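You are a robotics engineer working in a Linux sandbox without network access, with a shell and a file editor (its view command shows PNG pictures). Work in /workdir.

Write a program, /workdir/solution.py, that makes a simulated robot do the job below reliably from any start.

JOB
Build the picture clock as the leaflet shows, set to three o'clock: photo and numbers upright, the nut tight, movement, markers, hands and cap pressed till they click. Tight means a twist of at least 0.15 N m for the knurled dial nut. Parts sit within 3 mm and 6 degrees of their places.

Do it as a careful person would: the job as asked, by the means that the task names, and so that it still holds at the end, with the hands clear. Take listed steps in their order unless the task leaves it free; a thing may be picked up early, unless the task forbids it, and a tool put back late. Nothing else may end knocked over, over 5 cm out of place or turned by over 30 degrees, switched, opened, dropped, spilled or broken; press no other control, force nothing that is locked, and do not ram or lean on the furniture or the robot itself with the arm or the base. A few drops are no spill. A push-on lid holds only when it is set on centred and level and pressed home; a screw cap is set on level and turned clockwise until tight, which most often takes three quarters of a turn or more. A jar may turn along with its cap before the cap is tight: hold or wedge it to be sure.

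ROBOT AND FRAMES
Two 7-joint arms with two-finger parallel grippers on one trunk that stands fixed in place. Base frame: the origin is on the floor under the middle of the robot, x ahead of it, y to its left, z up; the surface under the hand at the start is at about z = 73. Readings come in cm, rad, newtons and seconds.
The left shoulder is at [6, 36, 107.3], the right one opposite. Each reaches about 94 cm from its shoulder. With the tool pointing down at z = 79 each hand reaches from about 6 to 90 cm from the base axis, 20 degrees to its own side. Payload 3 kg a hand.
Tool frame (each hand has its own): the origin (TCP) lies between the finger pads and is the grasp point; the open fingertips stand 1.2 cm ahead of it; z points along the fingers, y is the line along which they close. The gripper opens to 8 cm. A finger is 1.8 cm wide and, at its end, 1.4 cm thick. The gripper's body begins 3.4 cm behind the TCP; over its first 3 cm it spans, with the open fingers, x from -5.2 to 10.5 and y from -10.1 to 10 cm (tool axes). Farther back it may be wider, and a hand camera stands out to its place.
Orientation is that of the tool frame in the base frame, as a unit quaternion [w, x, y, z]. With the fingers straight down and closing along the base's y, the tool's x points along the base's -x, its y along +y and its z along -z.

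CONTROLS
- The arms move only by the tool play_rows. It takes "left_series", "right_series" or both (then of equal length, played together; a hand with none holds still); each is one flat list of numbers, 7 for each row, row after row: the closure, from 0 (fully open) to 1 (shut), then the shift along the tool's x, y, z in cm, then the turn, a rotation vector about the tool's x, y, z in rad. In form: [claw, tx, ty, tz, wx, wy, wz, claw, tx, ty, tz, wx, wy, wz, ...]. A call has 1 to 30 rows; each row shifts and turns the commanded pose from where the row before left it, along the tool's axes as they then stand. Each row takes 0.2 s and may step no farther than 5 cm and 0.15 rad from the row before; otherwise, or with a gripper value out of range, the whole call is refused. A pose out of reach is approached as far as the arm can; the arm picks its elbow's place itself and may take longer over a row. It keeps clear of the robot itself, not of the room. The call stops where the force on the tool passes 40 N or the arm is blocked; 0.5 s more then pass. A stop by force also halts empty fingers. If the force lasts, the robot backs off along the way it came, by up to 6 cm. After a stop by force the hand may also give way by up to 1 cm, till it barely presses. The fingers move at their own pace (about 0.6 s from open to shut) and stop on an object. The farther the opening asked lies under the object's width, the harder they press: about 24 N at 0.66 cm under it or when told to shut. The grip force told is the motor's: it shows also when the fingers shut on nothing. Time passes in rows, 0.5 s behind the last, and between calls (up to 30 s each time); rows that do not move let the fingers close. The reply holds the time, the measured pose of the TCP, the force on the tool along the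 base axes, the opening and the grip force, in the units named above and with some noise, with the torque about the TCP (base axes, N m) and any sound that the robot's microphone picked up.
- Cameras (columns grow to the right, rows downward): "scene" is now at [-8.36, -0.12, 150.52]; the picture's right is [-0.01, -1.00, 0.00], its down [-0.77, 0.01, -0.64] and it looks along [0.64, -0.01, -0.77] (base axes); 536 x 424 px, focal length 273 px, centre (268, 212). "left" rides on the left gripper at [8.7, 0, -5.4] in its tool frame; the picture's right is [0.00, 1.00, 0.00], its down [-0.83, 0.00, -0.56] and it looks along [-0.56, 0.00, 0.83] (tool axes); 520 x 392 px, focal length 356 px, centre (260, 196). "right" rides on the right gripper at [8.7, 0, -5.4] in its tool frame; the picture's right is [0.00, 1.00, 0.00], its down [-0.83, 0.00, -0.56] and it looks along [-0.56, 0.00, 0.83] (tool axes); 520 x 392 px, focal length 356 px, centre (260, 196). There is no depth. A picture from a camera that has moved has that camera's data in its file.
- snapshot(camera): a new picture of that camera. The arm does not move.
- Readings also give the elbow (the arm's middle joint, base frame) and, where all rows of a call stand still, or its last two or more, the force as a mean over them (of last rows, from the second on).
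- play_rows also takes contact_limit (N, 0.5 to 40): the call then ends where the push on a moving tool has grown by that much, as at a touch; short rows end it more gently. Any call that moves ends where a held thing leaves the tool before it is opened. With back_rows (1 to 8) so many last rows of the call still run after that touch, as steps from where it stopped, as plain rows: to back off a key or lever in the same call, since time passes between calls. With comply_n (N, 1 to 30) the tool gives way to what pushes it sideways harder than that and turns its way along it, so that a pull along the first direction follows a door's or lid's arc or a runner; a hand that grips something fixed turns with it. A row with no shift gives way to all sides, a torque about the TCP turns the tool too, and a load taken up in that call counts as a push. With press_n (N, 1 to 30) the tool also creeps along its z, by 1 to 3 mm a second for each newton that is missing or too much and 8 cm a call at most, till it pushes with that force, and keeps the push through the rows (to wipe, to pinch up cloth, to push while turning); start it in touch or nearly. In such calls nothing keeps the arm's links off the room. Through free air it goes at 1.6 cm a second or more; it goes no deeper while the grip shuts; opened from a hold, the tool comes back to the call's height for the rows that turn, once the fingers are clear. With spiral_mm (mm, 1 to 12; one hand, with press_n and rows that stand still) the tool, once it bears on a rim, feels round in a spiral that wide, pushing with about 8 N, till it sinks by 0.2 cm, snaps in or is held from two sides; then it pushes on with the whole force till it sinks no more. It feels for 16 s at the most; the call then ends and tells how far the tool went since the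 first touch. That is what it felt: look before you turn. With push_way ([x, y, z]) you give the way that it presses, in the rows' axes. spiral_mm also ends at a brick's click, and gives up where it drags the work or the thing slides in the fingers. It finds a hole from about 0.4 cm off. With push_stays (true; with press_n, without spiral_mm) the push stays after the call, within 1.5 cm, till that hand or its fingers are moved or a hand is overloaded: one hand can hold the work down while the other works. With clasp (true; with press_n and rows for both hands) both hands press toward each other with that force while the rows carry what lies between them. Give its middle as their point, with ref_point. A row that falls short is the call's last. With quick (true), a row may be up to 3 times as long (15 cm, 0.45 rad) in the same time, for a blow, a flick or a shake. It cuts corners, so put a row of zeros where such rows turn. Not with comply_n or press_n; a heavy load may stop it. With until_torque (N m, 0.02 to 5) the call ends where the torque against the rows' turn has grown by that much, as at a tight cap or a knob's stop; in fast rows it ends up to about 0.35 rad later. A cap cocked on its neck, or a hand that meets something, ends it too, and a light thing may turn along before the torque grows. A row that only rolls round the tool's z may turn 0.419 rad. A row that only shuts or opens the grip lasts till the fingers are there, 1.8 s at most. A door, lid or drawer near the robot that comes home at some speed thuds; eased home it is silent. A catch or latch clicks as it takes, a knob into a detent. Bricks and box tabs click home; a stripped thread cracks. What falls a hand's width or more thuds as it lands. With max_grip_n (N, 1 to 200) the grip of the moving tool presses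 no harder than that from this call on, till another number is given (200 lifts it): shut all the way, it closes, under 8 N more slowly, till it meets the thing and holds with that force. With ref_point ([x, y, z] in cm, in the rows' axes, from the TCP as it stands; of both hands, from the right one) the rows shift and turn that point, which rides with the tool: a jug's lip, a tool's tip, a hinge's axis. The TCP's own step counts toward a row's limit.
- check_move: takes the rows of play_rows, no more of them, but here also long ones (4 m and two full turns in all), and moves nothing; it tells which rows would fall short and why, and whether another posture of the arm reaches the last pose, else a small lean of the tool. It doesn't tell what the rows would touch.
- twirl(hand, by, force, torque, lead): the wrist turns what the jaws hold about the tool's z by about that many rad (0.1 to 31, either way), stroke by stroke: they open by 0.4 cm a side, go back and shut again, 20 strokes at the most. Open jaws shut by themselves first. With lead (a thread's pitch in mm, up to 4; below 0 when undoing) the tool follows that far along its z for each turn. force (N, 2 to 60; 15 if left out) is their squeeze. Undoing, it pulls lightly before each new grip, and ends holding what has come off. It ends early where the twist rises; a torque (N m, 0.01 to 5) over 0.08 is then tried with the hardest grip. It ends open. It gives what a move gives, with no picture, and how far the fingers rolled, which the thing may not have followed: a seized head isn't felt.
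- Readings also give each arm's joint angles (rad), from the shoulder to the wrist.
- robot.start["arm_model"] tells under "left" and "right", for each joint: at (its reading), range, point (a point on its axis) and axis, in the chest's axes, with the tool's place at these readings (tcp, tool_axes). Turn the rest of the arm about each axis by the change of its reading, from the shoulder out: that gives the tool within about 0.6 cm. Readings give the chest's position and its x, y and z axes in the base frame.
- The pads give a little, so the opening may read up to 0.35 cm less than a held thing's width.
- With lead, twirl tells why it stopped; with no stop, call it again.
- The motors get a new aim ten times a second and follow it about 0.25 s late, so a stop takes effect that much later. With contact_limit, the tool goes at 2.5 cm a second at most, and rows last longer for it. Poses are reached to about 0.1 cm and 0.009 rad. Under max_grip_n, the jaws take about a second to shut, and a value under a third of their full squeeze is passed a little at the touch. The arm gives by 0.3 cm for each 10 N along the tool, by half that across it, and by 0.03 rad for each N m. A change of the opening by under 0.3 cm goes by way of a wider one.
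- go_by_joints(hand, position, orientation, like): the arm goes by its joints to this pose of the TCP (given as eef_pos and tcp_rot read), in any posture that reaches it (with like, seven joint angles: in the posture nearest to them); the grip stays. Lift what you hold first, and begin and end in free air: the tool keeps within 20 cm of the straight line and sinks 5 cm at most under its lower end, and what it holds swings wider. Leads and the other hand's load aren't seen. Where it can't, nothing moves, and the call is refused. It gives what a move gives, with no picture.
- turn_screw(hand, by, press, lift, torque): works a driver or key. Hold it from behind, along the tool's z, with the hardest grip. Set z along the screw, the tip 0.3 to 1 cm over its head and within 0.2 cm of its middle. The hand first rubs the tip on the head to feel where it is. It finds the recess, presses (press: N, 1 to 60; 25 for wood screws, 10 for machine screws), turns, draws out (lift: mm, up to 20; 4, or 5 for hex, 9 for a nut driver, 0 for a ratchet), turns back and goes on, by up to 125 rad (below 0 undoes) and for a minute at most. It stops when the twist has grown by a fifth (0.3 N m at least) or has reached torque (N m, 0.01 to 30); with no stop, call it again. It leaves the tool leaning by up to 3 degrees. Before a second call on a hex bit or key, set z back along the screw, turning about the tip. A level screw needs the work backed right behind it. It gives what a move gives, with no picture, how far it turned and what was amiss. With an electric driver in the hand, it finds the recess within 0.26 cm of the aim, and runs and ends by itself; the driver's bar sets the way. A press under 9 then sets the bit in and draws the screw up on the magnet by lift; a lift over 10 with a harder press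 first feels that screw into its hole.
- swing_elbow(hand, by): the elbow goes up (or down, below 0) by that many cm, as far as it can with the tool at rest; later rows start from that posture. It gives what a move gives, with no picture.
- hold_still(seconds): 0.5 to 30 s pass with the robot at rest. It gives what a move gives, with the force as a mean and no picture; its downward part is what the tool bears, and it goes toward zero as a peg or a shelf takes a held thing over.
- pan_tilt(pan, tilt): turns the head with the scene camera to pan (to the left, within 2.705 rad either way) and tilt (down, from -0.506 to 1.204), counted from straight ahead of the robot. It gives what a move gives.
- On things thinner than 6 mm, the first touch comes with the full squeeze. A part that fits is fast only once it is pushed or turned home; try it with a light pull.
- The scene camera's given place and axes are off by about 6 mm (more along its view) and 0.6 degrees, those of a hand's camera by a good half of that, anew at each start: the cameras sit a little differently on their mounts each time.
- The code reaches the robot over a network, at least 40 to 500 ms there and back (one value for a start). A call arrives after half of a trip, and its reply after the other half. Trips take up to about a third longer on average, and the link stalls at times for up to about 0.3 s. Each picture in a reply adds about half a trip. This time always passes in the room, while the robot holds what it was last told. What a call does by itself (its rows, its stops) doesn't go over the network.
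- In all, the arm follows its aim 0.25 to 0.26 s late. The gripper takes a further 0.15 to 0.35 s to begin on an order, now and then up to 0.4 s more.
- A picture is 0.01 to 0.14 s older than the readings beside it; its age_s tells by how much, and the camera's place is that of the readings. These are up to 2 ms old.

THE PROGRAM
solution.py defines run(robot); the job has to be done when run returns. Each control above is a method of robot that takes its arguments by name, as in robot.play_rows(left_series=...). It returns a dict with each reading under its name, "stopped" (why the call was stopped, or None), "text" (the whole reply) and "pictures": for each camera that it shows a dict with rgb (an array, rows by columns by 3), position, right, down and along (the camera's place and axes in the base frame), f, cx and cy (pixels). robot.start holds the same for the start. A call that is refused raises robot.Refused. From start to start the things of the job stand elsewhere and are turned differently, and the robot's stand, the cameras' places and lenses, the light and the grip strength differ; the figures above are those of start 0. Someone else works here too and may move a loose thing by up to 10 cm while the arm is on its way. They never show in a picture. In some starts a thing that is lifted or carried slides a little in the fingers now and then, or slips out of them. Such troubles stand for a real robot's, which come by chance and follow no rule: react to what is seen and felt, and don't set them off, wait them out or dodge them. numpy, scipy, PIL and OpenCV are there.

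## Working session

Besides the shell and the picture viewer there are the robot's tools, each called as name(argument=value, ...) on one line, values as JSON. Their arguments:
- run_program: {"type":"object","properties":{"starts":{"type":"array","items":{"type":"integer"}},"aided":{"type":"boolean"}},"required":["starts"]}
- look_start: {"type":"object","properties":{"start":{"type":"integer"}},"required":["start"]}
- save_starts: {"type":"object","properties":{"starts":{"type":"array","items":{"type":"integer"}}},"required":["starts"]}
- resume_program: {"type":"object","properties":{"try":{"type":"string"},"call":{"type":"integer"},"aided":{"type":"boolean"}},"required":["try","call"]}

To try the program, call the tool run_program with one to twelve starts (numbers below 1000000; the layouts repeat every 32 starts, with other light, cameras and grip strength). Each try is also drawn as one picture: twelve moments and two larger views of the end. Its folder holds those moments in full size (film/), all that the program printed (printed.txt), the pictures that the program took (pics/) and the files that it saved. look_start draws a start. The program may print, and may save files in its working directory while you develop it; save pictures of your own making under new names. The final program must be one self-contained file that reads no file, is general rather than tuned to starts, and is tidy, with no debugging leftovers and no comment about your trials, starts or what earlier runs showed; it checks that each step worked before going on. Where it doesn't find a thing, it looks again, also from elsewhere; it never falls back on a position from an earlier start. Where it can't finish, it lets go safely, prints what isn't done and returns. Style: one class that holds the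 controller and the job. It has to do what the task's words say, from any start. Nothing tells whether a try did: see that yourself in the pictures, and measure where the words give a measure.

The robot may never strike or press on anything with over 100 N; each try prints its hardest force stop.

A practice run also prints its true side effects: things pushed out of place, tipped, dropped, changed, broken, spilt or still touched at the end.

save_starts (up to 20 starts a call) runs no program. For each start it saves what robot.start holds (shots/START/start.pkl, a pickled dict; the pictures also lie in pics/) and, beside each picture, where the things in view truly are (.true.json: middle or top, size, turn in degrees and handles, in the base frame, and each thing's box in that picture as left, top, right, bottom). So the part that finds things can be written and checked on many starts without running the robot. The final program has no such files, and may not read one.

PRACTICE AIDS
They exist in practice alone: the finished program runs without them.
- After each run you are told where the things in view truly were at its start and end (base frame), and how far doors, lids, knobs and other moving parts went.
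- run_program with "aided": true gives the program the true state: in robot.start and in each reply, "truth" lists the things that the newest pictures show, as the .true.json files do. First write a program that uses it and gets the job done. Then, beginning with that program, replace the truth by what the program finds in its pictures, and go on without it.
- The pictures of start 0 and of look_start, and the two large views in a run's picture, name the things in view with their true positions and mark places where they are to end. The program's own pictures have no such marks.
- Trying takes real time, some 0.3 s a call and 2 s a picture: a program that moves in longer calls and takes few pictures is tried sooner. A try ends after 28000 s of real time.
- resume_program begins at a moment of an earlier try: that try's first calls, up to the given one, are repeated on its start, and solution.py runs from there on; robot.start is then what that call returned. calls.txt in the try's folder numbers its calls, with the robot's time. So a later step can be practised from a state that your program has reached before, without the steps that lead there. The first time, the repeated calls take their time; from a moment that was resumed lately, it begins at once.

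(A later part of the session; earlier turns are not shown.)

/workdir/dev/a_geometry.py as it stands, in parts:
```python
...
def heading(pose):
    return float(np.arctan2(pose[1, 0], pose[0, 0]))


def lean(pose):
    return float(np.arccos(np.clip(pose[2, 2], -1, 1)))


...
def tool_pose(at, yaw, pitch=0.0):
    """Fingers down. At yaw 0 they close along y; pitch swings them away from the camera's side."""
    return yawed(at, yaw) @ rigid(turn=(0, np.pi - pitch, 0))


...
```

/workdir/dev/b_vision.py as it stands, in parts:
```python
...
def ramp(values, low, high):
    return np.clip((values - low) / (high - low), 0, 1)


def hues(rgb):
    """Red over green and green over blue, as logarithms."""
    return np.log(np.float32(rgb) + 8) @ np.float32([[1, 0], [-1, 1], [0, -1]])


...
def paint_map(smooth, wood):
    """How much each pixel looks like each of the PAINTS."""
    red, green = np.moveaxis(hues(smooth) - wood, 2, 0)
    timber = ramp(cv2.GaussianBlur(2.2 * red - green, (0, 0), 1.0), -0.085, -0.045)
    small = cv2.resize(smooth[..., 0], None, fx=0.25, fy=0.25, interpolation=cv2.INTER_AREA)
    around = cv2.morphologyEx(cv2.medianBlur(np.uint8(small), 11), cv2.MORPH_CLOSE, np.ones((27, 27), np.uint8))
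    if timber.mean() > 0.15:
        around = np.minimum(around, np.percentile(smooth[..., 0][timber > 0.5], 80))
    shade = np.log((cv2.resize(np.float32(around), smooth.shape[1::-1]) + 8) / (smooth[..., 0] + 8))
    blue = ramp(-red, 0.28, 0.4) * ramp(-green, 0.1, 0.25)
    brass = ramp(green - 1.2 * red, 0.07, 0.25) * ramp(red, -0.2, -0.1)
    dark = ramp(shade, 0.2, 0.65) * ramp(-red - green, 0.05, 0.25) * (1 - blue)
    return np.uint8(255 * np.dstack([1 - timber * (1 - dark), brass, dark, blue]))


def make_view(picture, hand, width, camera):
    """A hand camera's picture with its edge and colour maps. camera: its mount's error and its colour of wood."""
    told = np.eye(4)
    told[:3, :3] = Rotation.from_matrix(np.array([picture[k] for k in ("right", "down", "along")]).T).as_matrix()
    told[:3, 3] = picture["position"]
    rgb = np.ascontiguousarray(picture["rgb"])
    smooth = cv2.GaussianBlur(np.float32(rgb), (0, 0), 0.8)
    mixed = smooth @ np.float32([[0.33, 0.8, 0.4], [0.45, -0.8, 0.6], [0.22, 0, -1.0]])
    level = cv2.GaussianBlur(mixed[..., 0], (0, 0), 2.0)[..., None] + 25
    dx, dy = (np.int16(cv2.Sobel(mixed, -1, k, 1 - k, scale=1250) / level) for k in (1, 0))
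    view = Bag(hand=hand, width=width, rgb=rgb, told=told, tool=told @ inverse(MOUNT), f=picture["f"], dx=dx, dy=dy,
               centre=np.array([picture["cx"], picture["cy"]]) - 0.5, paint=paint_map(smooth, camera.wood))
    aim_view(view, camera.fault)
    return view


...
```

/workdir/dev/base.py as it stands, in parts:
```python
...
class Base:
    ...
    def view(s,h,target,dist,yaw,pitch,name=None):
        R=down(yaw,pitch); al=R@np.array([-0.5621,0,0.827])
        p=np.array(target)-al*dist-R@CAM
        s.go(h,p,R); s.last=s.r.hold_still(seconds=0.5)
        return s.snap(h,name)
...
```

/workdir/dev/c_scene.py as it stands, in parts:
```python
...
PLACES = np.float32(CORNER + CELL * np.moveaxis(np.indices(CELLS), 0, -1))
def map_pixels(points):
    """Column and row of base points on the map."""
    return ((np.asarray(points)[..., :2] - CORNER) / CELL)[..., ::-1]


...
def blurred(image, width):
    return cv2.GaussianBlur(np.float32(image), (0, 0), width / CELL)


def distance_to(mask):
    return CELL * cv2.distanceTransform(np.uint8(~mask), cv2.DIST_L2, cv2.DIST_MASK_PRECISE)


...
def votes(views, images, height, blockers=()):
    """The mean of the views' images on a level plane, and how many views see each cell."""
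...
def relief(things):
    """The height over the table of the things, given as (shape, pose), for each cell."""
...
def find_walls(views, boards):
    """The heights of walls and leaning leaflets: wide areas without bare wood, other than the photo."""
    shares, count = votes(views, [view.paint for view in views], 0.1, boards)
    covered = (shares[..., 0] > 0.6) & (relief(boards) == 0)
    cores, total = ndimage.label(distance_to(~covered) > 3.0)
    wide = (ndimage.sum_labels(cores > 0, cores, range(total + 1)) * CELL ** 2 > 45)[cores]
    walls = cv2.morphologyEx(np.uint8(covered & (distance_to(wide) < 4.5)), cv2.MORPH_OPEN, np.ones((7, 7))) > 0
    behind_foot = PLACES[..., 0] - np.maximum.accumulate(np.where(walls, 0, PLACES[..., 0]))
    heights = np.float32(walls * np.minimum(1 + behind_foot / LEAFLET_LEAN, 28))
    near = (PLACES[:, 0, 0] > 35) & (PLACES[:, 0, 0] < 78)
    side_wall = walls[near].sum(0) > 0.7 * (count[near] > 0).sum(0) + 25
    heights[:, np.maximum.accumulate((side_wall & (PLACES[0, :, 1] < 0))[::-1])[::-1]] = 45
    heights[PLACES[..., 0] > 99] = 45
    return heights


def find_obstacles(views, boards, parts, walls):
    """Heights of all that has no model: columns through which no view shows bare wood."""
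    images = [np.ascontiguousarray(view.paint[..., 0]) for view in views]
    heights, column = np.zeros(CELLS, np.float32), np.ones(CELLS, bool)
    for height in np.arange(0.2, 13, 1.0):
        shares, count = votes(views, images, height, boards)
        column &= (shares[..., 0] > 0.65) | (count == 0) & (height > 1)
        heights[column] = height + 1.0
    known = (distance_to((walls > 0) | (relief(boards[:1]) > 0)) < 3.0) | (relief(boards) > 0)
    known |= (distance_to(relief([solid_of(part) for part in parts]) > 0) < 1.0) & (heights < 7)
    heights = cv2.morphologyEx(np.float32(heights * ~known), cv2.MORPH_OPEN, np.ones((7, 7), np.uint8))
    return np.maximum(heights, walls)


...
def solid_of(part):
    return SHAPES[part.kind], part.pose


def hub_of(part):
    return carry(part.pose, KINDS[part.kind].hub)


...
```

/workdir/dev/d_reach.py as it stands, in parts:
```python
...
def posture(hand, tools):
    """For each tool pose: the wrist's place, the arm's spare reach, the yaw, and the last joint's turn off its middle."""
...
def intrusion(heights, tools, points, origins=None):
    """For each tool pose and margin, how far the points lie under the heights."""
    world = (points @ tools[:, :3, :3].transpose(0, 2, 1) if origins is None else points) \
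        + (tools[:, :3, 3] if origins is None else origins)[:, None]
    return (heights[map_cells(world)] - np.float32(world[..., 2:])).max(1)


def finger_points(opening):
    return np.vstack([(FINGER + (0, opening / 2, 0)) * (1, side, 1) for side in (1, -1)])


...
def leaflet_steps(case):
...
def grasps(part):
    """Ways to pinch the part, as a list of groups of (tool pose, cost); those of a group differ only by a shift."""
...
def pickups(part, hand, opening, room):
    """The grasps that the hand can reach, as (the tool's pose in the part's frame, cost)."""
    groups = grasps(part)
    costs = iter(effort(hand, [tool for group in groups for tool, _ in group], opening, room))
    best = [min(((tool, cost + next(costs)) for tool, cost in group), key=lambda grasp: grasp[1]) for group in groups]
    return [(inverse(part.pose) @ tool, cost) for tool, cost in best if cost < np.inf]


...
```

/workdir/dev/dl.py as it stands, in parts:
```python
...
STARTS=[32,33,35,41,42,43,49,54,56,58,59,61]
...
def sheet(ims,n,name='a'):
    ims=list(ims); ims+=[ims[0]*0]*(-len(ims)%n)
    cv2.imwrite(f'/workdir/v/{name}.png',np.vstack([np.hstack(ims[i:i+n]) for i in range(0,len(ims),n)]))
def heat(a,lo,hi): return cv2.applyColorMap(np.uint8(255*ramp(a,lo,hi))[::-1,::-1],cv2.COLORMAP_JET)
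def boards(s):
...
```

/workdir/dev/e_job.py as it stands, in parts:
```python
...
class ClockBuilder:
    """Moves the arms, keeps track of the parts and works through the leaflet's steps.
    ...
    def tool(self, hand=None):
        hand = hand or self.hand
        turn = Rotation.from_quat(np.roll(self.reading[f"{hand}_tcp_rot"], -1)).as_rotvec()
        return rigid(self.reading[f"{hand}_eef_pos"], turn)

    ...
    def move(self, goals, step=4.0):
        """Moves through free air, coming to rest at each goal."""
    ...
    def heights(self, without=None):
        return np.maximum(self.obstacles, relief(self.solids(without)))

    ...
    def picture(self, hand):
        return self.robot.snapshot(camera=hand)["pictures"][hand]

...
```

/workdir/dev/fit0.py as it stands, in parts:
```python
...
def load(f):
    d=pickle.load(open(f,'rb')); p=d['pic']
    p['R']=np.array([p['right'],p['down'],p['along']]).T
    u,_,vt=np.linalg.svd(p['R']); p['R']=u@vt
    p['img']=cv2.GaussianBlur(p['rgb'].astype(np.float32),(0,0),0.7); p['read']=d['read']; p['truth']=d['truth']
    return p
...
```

View /workdir/v/a.png

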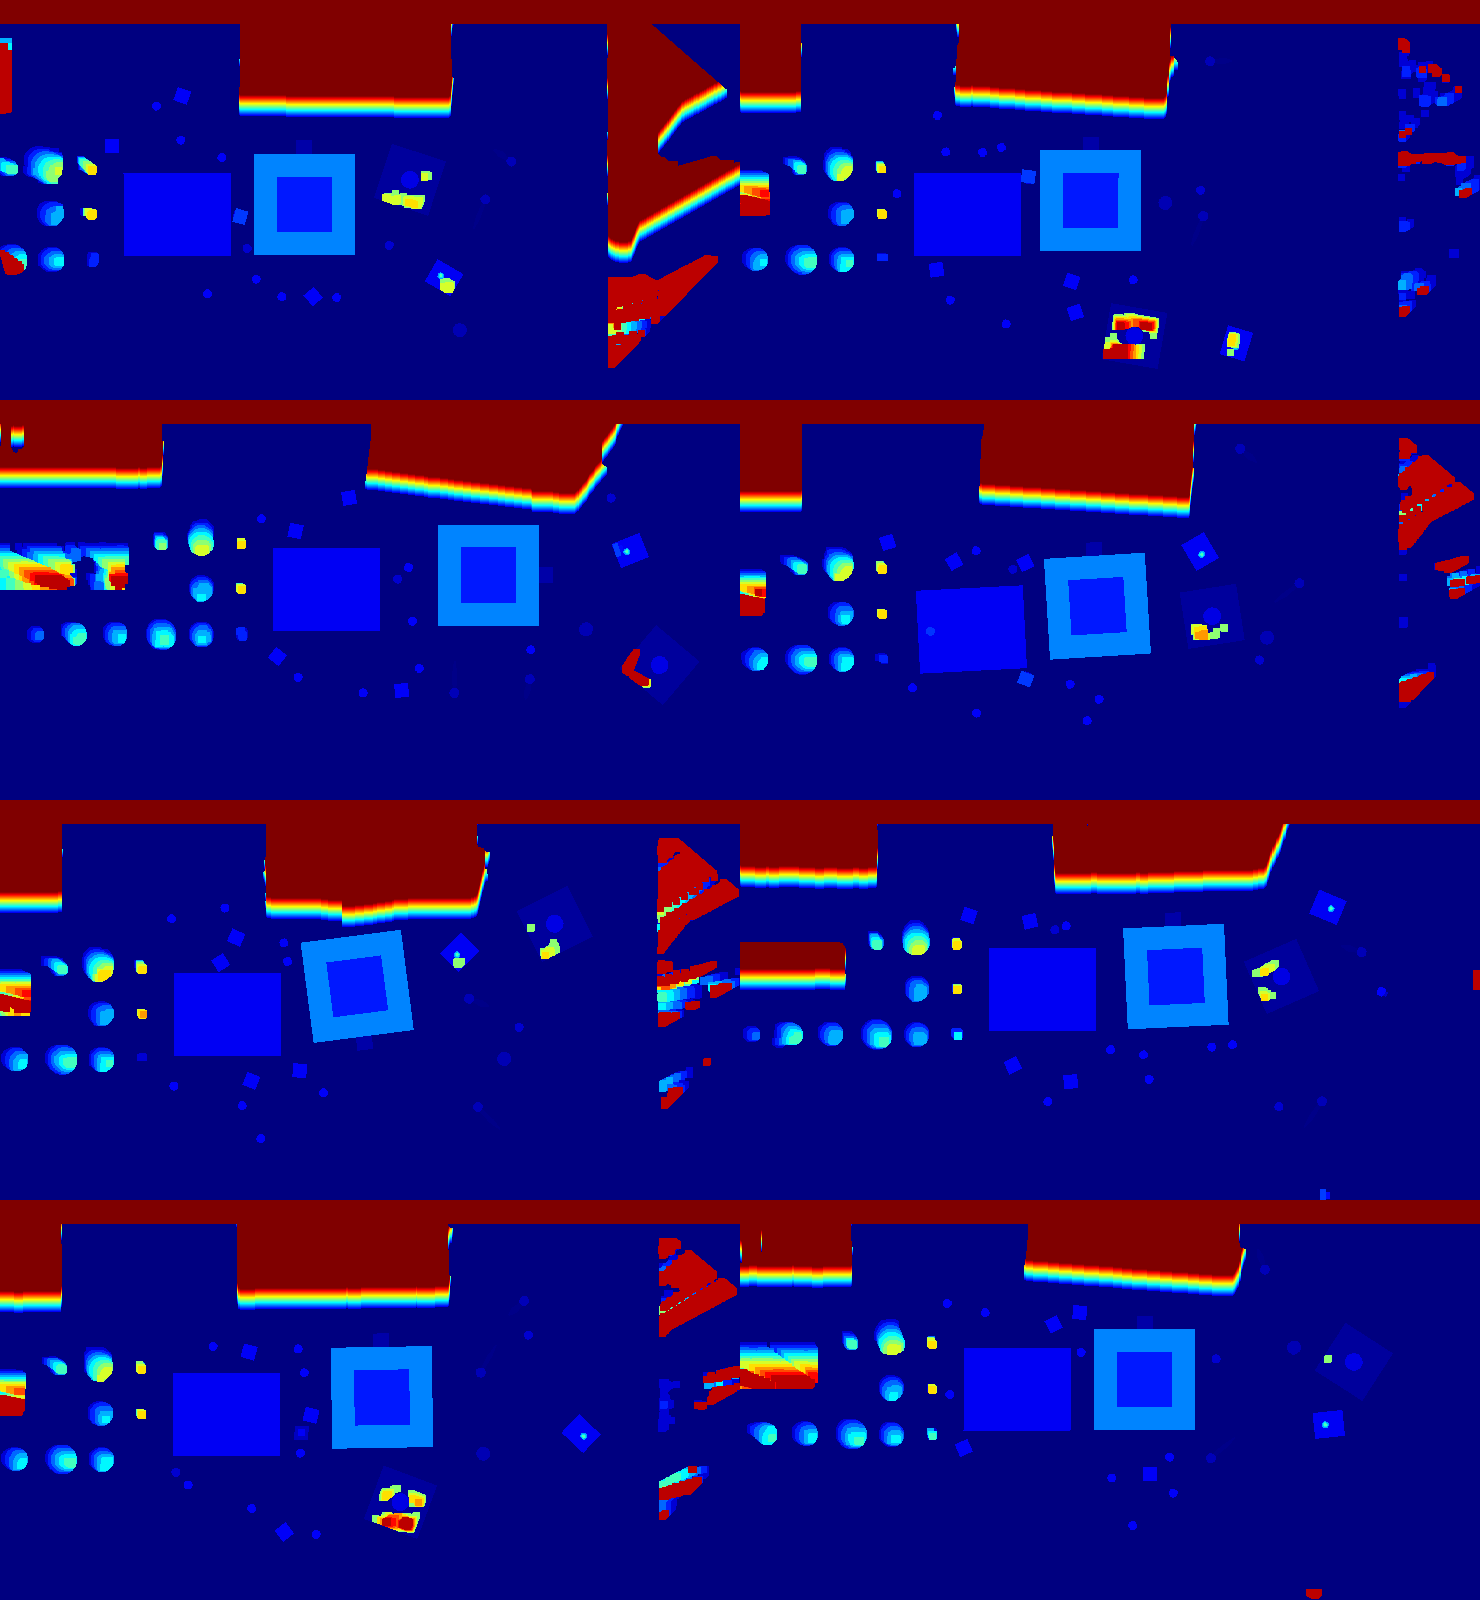

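```bash
cd /workdir; cat > dev/q8.py <<'E'
exec(open('/workdir/dev/dl.py').read())
np.set_printoptions(legacy='1.25',precision=2)
for s in STARTS:
    V,T,cams,case,rack=boards(s); B=[(SHAPES['case'],case),(SHAPES['rack'],rack)]
    ims=[]
    for v in V:
        r,g=np.moveaxis(hues(cv2.GaussianBlur(np.float32(v.rgb),(0,0),1.3))-cams[v.hand].wood,2,0)
        ims.append(np.uint8(np.clip(128+200*np.dstack([2.2*r-g,r+g]),0,255)))
    m,c=votes(V,ims,.1,B); m=(m*255-128)/200; X,Y=PLACES[...,0],PLACES[...,1]; rx,ry=rack[:2,3]; cx,cy=case[:2,3]
    o=[]
    for n,k in [('leaf',(X>rx+23)&(X<97)&(abs(Y-cy)<9)),('wall',(Y<ry-88)&(X>35)&(X<80)),('near',(X>34)&(X<42)&(Y>-30)&(Y<30)),('far',(X>80)&(X<97)&(Y>cy+27)&(Y<cy+40))]:
        k&=c>0
        o.append(f"{n} {np.percentile(m[k][:,0],[5,50,95])} {np.percentile(m[k][:,1],[5,95])}" if k.any() else n+' -')
    print(s,*o)
E
timeout 300 python3 dev/q8.py
```

```text
32 leaf [-0.2  -0.13 -0.11] [-0.43 -0.33] wall [-0.12 -0.09 -0.07] [-0.37 -0.3 ] near [-0.06 -0.02  0.  ] [-0.06  0.01] far [-0.02  0.01  0.03] [-0.24  0.  ]
33 leaf [-0.23 -0.13 -0.1 ] [-0.35 -0.22] wall [-0.09 -0.07 -0.06] [-0.28 -0.28] near [-0.04 -0.01  0.01] [-0.05  0.01] far [-0.01  0.01  0.03] [-0.21  0.  ]
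35 leaf [-0.23 -0.13 -0.11] [-0.39 -0.26] wall - near [-0.05 -0.02  0.01] [-0.04  0.01] far [-0.02  0.01  0.03] [-0.16  0.02]
41 leaf [-0.24 -0.14 -0.11] [-0.44 -0.3 ] wall [-0.05 -0.04 -0.02] [-0.22 -0.21] near [-0.07 -0.03  0.  ] [-0.05  0.  ] far [-0.05  0.    0.03] [-0.24  0.  ]
42 leaf [-0.21 -0.15 -0.13] [-0.4  -0.29] wall [-0.14 -0.12 -0.09] [-0.34 -0.31] near [-0.06 -0.02  0.02] [-0.05  0.01] far [-0.04 -0.01  0.01] [-0.16  0.03]
43 leaf [-0.27 -0.16 -0.14] [-0.46 -0.33] wall - near [-0.07 -0.04  0.  ] [-0.06  0.01] far [-0.05 -0.01  0.01] [-0.27 -0.05]
49 leaf [-0.21 -0.12 -0.1 ] [-0.42 -0.31] wall [-0.11 -0.08 -0.05] [-0.32 -0.28] near [-0.37 -0.04  0.01] [-0.64  0.01] far [-0.06 -0.01  0.04] [-0.34 -0.04]
54 leaf [-0.19 -0.12 -0.11] [-0.34 -0.23] wall [-0.11 -0.08 -0.06] [-0.26 -0.25] near [-0.05 -0.01  0.02] [-0.03  0.03] far [-0.03 -0.    0.02] [-0.08  0.08]
56 leaf [-0.22 -0.14 -0.12] [-0.42 -0.32] wall [-0.14 -0.11 -0.08] [-0.31 -0.29] near [-0.54 -0.03  0.01] [-0.64  0.02] far [-0.13 -0.02  0.02] [-0.37 -0.03]
58 leaf [-0.24 -0.13 -0.1 ] [-0.4  -0.25] wall - near [-0.04 -0.01  0.01] [-0.06  0.01] far [-0.03 -0.    0.03] [-0.32 -0.03]
59 leaf [-0.21 -0.15 -0.13] [-0.37 -0.27] wall [-0.14 -0.11 -0.09] [-0.29 -0.26] near [-0.06 -0.02  0.02] [-0.03  0.02] far [-0.03 -0.    0.01] [-0.16  0.05]
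61 leaf [-0.21 -0.13 -0.11] [-0.36 -0.24] wall [-0.12 -0.09 -0.06] [-0.26 -0.25] near [-0.35 -0.02  0.02] [-0.6   0.03] far [-0.12 -0.02  0.01] [-0.3   0.05]
```

```bash
cd /workdir; python3 - <<'E'
import cv2,numpy as np
ims=[cv2.resize(cv2.imread(f'shots/{s}/pics/000_scene.png')[:200,60:500],None,fx=2,fy=2,interpolation=cv2.INTER_CUBIC) for s in (5,11,17,23)]
cv2.imwrite('v/a.png',np.vstack([np.hstack(ims[:2]),np.hstack(ims[2:])]))
E
```

```text
(no output)
```

View /workdir/v/a.png

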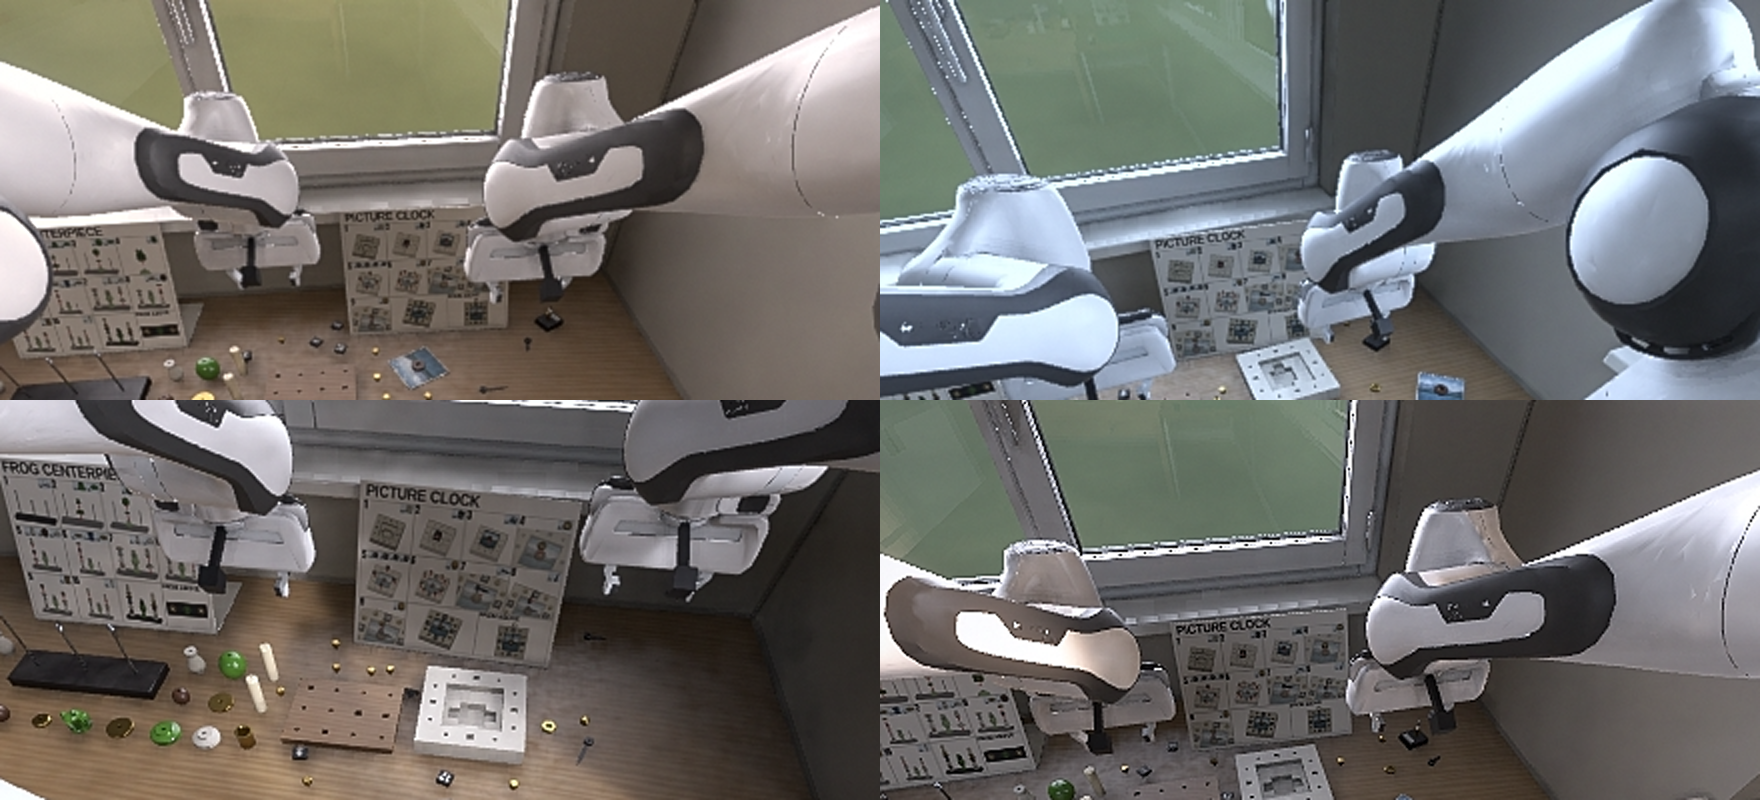

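```bash
cd /workdir; python3 - <<'E'
s=open('dev/b_vision.py').read()
s=s.replace("-0.085, -0.045)","-0.1, -0.06)").replace("view = Bag(hand=hand, width=width,","view = Bag(hand=hand, width=width, wood=camera.wood,")
open('dev/b_vision.py','w').write(s)
s=open('dev/c_scene.py').read()
a=s.index("    near = (PLACES[:, 0, 0] > 35)"); b=s.index("    heights[PLACES[..., 0] > 99]")
s=s[:a]+'''    greys = [np.uint8(255 * ramp(-(hues(view.rgb) - view.wood).sum(2), 0.08, 0.2)) for view in views]
    near = (np.abs(PLACES[..., 0] - 55) < 20) & (PLACES[..., 1] < -45) & (count > 0)
    side_wall = (votes(views, greys, 0.1, boards)[0][..., 0] * near).sum(0) > np.maximum(0.75 * near.sum(0), 65)
    heights[:, np.maximum.accumulate(side_wall[::-1])[::-1]] = 45
'''+s[b:]
s=s.replace('''    known |= (distance_to(relief([solid_of(part) for part in parts]) > 0) < 1.0) & (heights < 7)
''','''    known |= distance_to(relief([solid_of(part) for part in parts]) > 0) < np.where(heights < 7, 1.2, 0.6)
''')
s=s.replace("covered = (shares[..., 0] > 0.6) &","covered = (blurred(shares[..., 0], 0.3) > 0.55) &")
open('dev/c_scene.py','w').write(s)
E
rm v/st*.pkl
(timeout 570 python3 dev/q10.py 42 49 43 54 33 35 > v/o1.txt 2>&1 & timeout 570 python3 dev/q10.py 32 58 61 41 56 59 > v/o2.txt 2>&1; wait); cat v/o1.txt v/o2.txt | tr ' ' '\n' | grep -vE '^[a-z]+[0-9]*:[lr][01]\.[0-9]$' | tr '\n' ' '; python3 -c "
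import cv2,numpy as np
cv2.imwrite('v/a.png',cv2.resize(np.hstack([cv2.imread('v/a.png'),cv2.imread('v/b.png')]),None,fx=.55,fy=.55,interpolation=cv2.INTER_AREA))"
```

```text
42 35 25 til9:l1.4(11,11) til3:l5.5(9,49)>9>l0.0 til12:l2.2(-20,-20) stud 8:none 49 28 35 movnt:r1.2(23,23) photo:r1.9>0>r0.4 til3:FAIL stu7:l1.7(-11,-11) stu8:l3.0(23,23) hound:FAIL 43 29 35 photo:r1.6>0>r0.4 til6:l3.0>0>r0.0 til3:FAIL stu7:l3.0>0>r0.1 stud 8:none capap:r2.4(-29,-29) 54 23 32 til6:l3.8(23,23) til3:l2.5(-5,44)>0>r0.1 stud 8:none hound:FAIL 33 32 34 stu5:l2.2>0>r0.5 stu7:l1.4(-11,-11) stud 8:none capap:r2.3(-20,-20) 35 29 33 photo:r1.2(-11,-11) til12:l5.4(23,23)>0>r0.2 stu1:r2.4(-11,-11) stu4:l3.3(-20,-20) stud 8:none capap:r3.1(11,11) 32 36 25 til9:l4.2 stu2:l2.3(-11,-11) 58 27 32 nut:none til6:l2.4(-11,-11) til3:FAIL stu6:r3.3(-11,-11) stu8:r2.4(-14,49)>0>r0.1 61 26 37 til3:r9.4(-28,52)>100>l5.5(14,-22)>54>r1.5(-23,26)>0>r0.0 til12:l1.3(-11,-11) stu4:l1.8>0>r0.5 stud 8:none 41 28 31 til6:r2.7(-20,-20) til3:l2.9(23,23)>0>r0.0 stu7:FAIL hound:r6.1(-29,-29) 56 27 47 til12:FAIL stu2:l2.1(-11,-11) stu6:FAIL stu7:l3.4(23,23) stu8:l8.6(-28,47)>106>l5.5(-14,22)>54>l1.9(-18,45)>0>r0.1 minnd:r1.2(-11,-11) 59 27 46 stu8:l8.7(-28,47)>106>l5.5(-9,26)>54>l1.9(-18,45)>0>r0.1 hound:r3.5>0>r0.0 
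```

View /workdir/v/a.png

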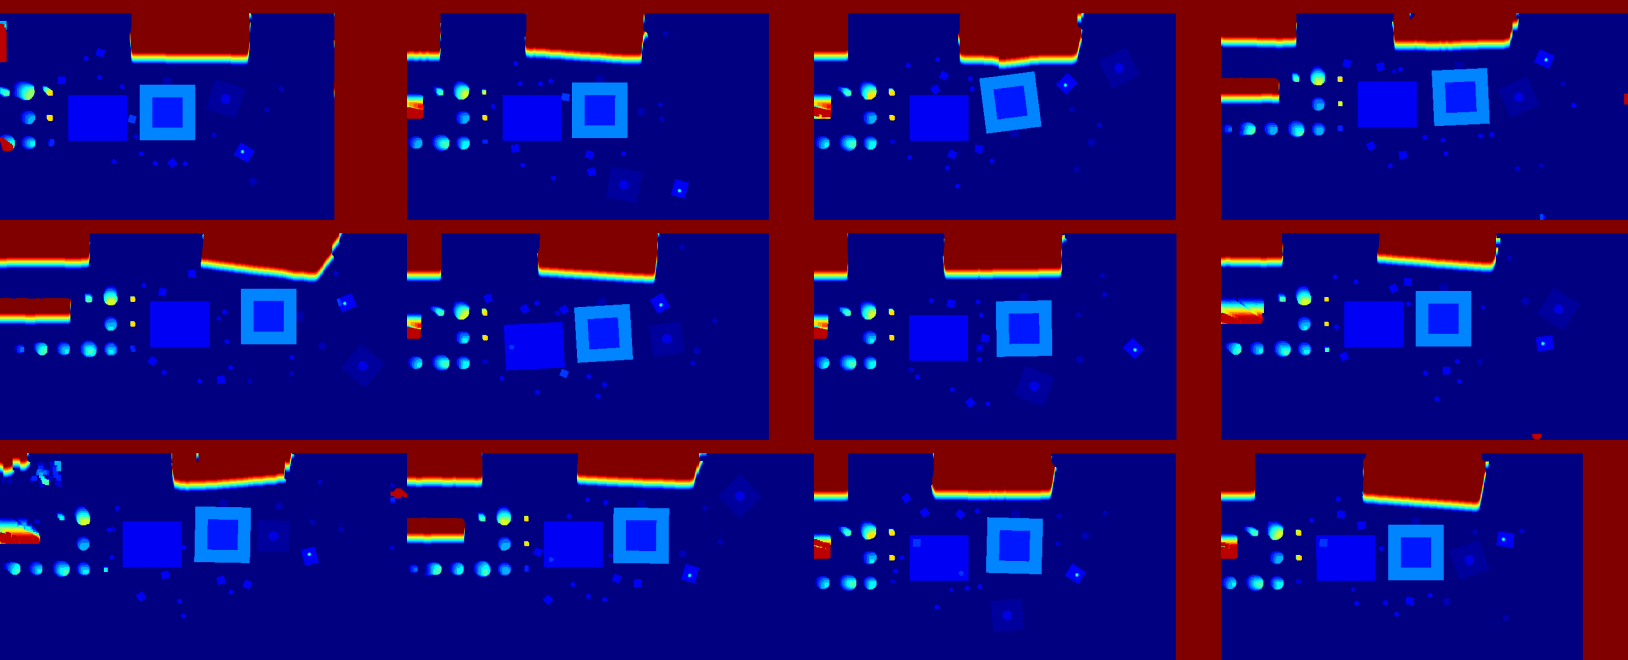

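```bash
cd /workdir; cat > dev/q11.py <<'E'
exec(open('/workdir/dev/dl.py').read())
np.set_printoptions(legacy='1.25',precision=2)
ims=[]
for s in [49,54,43,58,41,56]:
    case,rack,_=pickle.load(open(f'/workdir/v/b{s}.pkl','rb'))
    b=ClockBuilder(Bag(start={})); b.case,b.rack=case,rack; b.steps=leaflet_steps(case); b.walls,b.obstacles,b.loose=pickle.load(open(f'/workdir/v/st{s}.pkl','rb'))
    for p in b.loose:
        room=b.room(p); w=HANDLING[p.kind].width+.5
        if any(pickups(p,h,w,room) for h in SIDES): continue
        G=np.array([t for g in grasps(p) for t,_ in g]); best=[]
        for h in SIDES:
            a=posture(h,G); f=intrusion(room.fingers,G,finger_points(w))[:,0]; bd=intrusion(room.body,G,BODY)[:,0]; wr=intrusion(room.body,G,WRIST,a.wrist)[:,0]
            v=np.c_[.7-a.slack,a.twist-2.55,f,bd,wr]
            for k in np.argsort(np.maximum(v,0).sum(1))[:1]: best.append((np.maximum(v[k],0).sum(),h,round(a.yaw[k],2),round(np.arcsin(G[k,2,0]),2),v[k]))
        print(s,p.kind,hub_of(p),round(np.degrees(lean(p.pose))),round(heading(p.pose),2),'best slack,twist,finger,body,wrist',min(best)[1:])
        H=b.heights(); c=map_pixels(hub_of(p)); im=cv2.getRectSubPix(H,(120,120),tuple(map(float,c))); im=cv2.resize(heat(im**.5,0,3.5),None,fx=3,fy=3,interpolation=0); cv2.circle(im,(180,180),2,(255,255,255),-1); ims.append(im)
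sheet(ims,4)
E
timeout 300 python3 dev/q11.py
```

```text
49 tile [68.59 10.24 74.28] 49 -0.14 best slack,twist,finger,body,wrist ('left', -0.14, 0.24, array([ -6.42,  -1.53,   3.53,  -0.34, -14.82]))
49 hour [ 91.64 -26.16  73.4 ] 0 -1.54 best slack,twist,finger,body,wrist ('right', -0.76, -0.65, array([ 1.43, -0.77, -0.12, 25.34, -8.5 ]))
54 hour [ 94.14 -32.13  73.4 ] 0 -2.26 best slack,twist,finger,body,wrist ('right', 0.36, -0.65, array([ 0.69, -2.13, -0.12, 22.55, -6.13]))
43 tile [ 73.88 -55.47  74.3 ] 90 1.87 best slack,twist,finger,body,wrist ('right', 1.87, 0.24, array([-10.61,  -1.26,   1.39,  -0.06, -13.4 ]))
43 tile [84.32 -1.92 74.25] 0 0.16 best slack,twist,finger,body,wrist ('right', 0.16, -0.5, array([-1.31, -1.48, -1.  ,  0.36, -7.88]))
58 tile [80.8  22.1  74.25] 0 1.25 best slack,twist,finger,body,wrist ('left', -3.47, -0.2, array([ 1.  , -0.06, -1.  , -3.26, -8.01]))
58 tile [ 24.74 -48.74  74.3 ] 90 1.58 best slack,twist,finger,body,wrist ('right', 1.58, 0.56, array([-52.82,  -1.67,  -0.07,  -2.35, -11.56]))
41 stud [65.   25.94 74.25] 0 -0.0 best slack,twist,finger,body,wrist ('left', -1.84, 0.4, array([-18.86,  -1.81,  -1.  ,   0.29, -12.78]))
56 tile [76.87 14.79 74.25] 0 2.52 best slack,twist,finger,body,wrist ('left', -0.62, -0.5, array([-12.15,  -2.15,  -1.  ,   0.36,  -8.05]))
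56 stud [61.11 35.88 74.25] 0 -0.02 best slack,twist,finger,body,wrist ('left', 1.55, -0.5, array([-22.41,  -0.03,  -1.  ,   0.54, -12.47]))
```

View /workdir/v/a.png

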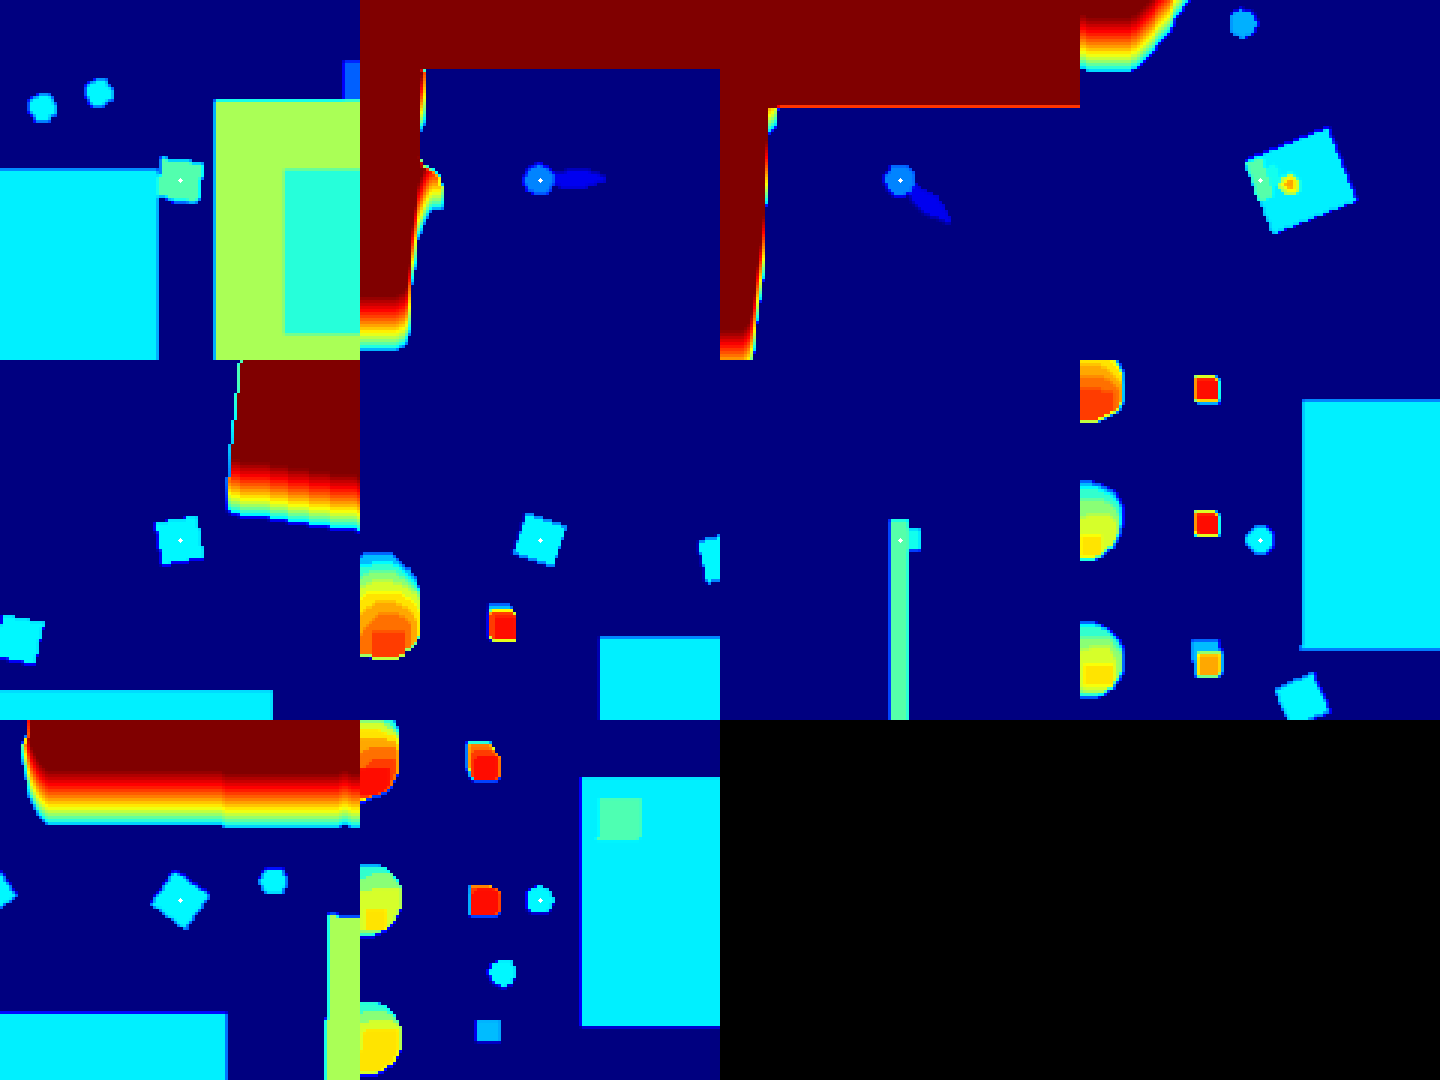

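```bash
cd /workdir; cat > dev/x_hand.py <<'E'

def run(robot):
    import pickle
    b=ClockBuilder(robot); out=[]
    for me,other in (('left','right'),('right','left')):
        s=SIDES[other]
        b.hand=me; b.move([tool_pose((45,-s*38,108),0)])
        b.hand=other; b.move([tool_pose((50,s*14,100),0)])
        b.hand=me; b.move([tool_pose((50,-s*24,116),s*1.5708,0.75)])
        for yaw in (0,-s*.785,-s*1.57,-s*2.36):
            b.hand=other; b.move([tool_pose((50,s*14,100),yaw)])
            out.append((b.picture(me),b.tool(other),other,yaw))
        b.hand=other; b.move([tool_pose((50,s*25,105),0)])
        b.hand=me; b.move([tool_pose((45,-s*30,108),0)])
    pickle.dump(out,open('hand.pkl','wb'))
E
cat dev/[a-e]_*.py dev/x_hand.py > solution.py
```

```text
(no output)
```

run_program(starts=[9])

```text
start 9: the program ran to its end; ended at 48 s after 26 calls; force stops 0; side effects: none; picture: runs/017_start9/film.png
truly, at the start (base frame, cm): square clock case middle [69.3, -13.0, 74.8], turned -90.0 degrees; lake photo dial middle [71.6, -54.8, 73.7], turned -33.0 degrees; clock movement middle [59.0, -49.8, 76.1], turned 6.0 degrees; knurled dial nut middle [74.4, -42.9, 73.4], turned 48.0 degrees; number twelve tile middle [54.3, 23.2, 73.8], turned -157.0 degrees; number three tile middle [79.1, 5.2, 73.8], turned -153.0 degrees; number six tile middle [81.4, 0.0, 73.8], turned 174.0 degrees; number nine tile middle [49.1, -14.1, 73.8], turned -89.0 degrees; round hour stud middle [83.2, 26.4, 73.8], turned 22.0 degrees; round hour stud middle [65.0, 25.9, 73.8], turned -165.0 degrees; round hour stud middle [81.3, 18.8, 73.8], turned 27.0 degrees; round hour stud middle [52.5, -18.0, 73.8], turned 180.0 degrees; round hour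 stud middle [73.4, -0.3, 73.8], turned -79.0 degrees; short hour hand middle [91.6, -36.6, 73.4], turned 18.0 degrees; long minute hand middle [54.0, -28.3, 73.4], turned -139.0 degrees; domed center cap middle [72.1, -27.3, 73.6], turned -98.0 degrees
truly, at the end (base frame, cm): square clock case middle [69.3, -13.0, 74.8], turned -90.0 degrees; lake photo dial middle [71.6, -54.8, 73.7], turned -33.0 degrees; clock movement middle [59.0, -49.8, 76.1], turned 6.0 degrees; knurled dial nut middle [74.4, -42.9, 73.4], turned 48.0 degrees; number twelve tile middle [54.3, 23.2, 73.8], turned -157.0 degrees; number three tile middle [79.1, 5.2, 73.8], turned -153.0 degrees; number six tile middle [81.4, 0.0, 73.8], turned 174.0 degrees; number nine tile middle [49.1, -14.1, 73.8], turned -89.0 degrees; round hour stud middle [45.3, -18.7, 73.8], turned 69.0 degrees; round hour stud middle [48.3, -6.4, 73.8], turned 159.0 degrees; round hour stud middle [38.8, -10.6, 73.8], turned 63.0 degrees; round hour stud middle [52.5, -18.0, 73.8], turned 180.0 degrees; round hour stud middle [73.4, -0.3, 73.8], turned -79.0 degrees; short hour hand middle [91.6, -36.6, 73.4], turned 18.0 degrees; long minute hand middle [54.0, -28.3, 73.4], turned -139.0 degrees; domed center cap middle [72.1, -27.3, 73.6], turned -98.0 degrees
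```

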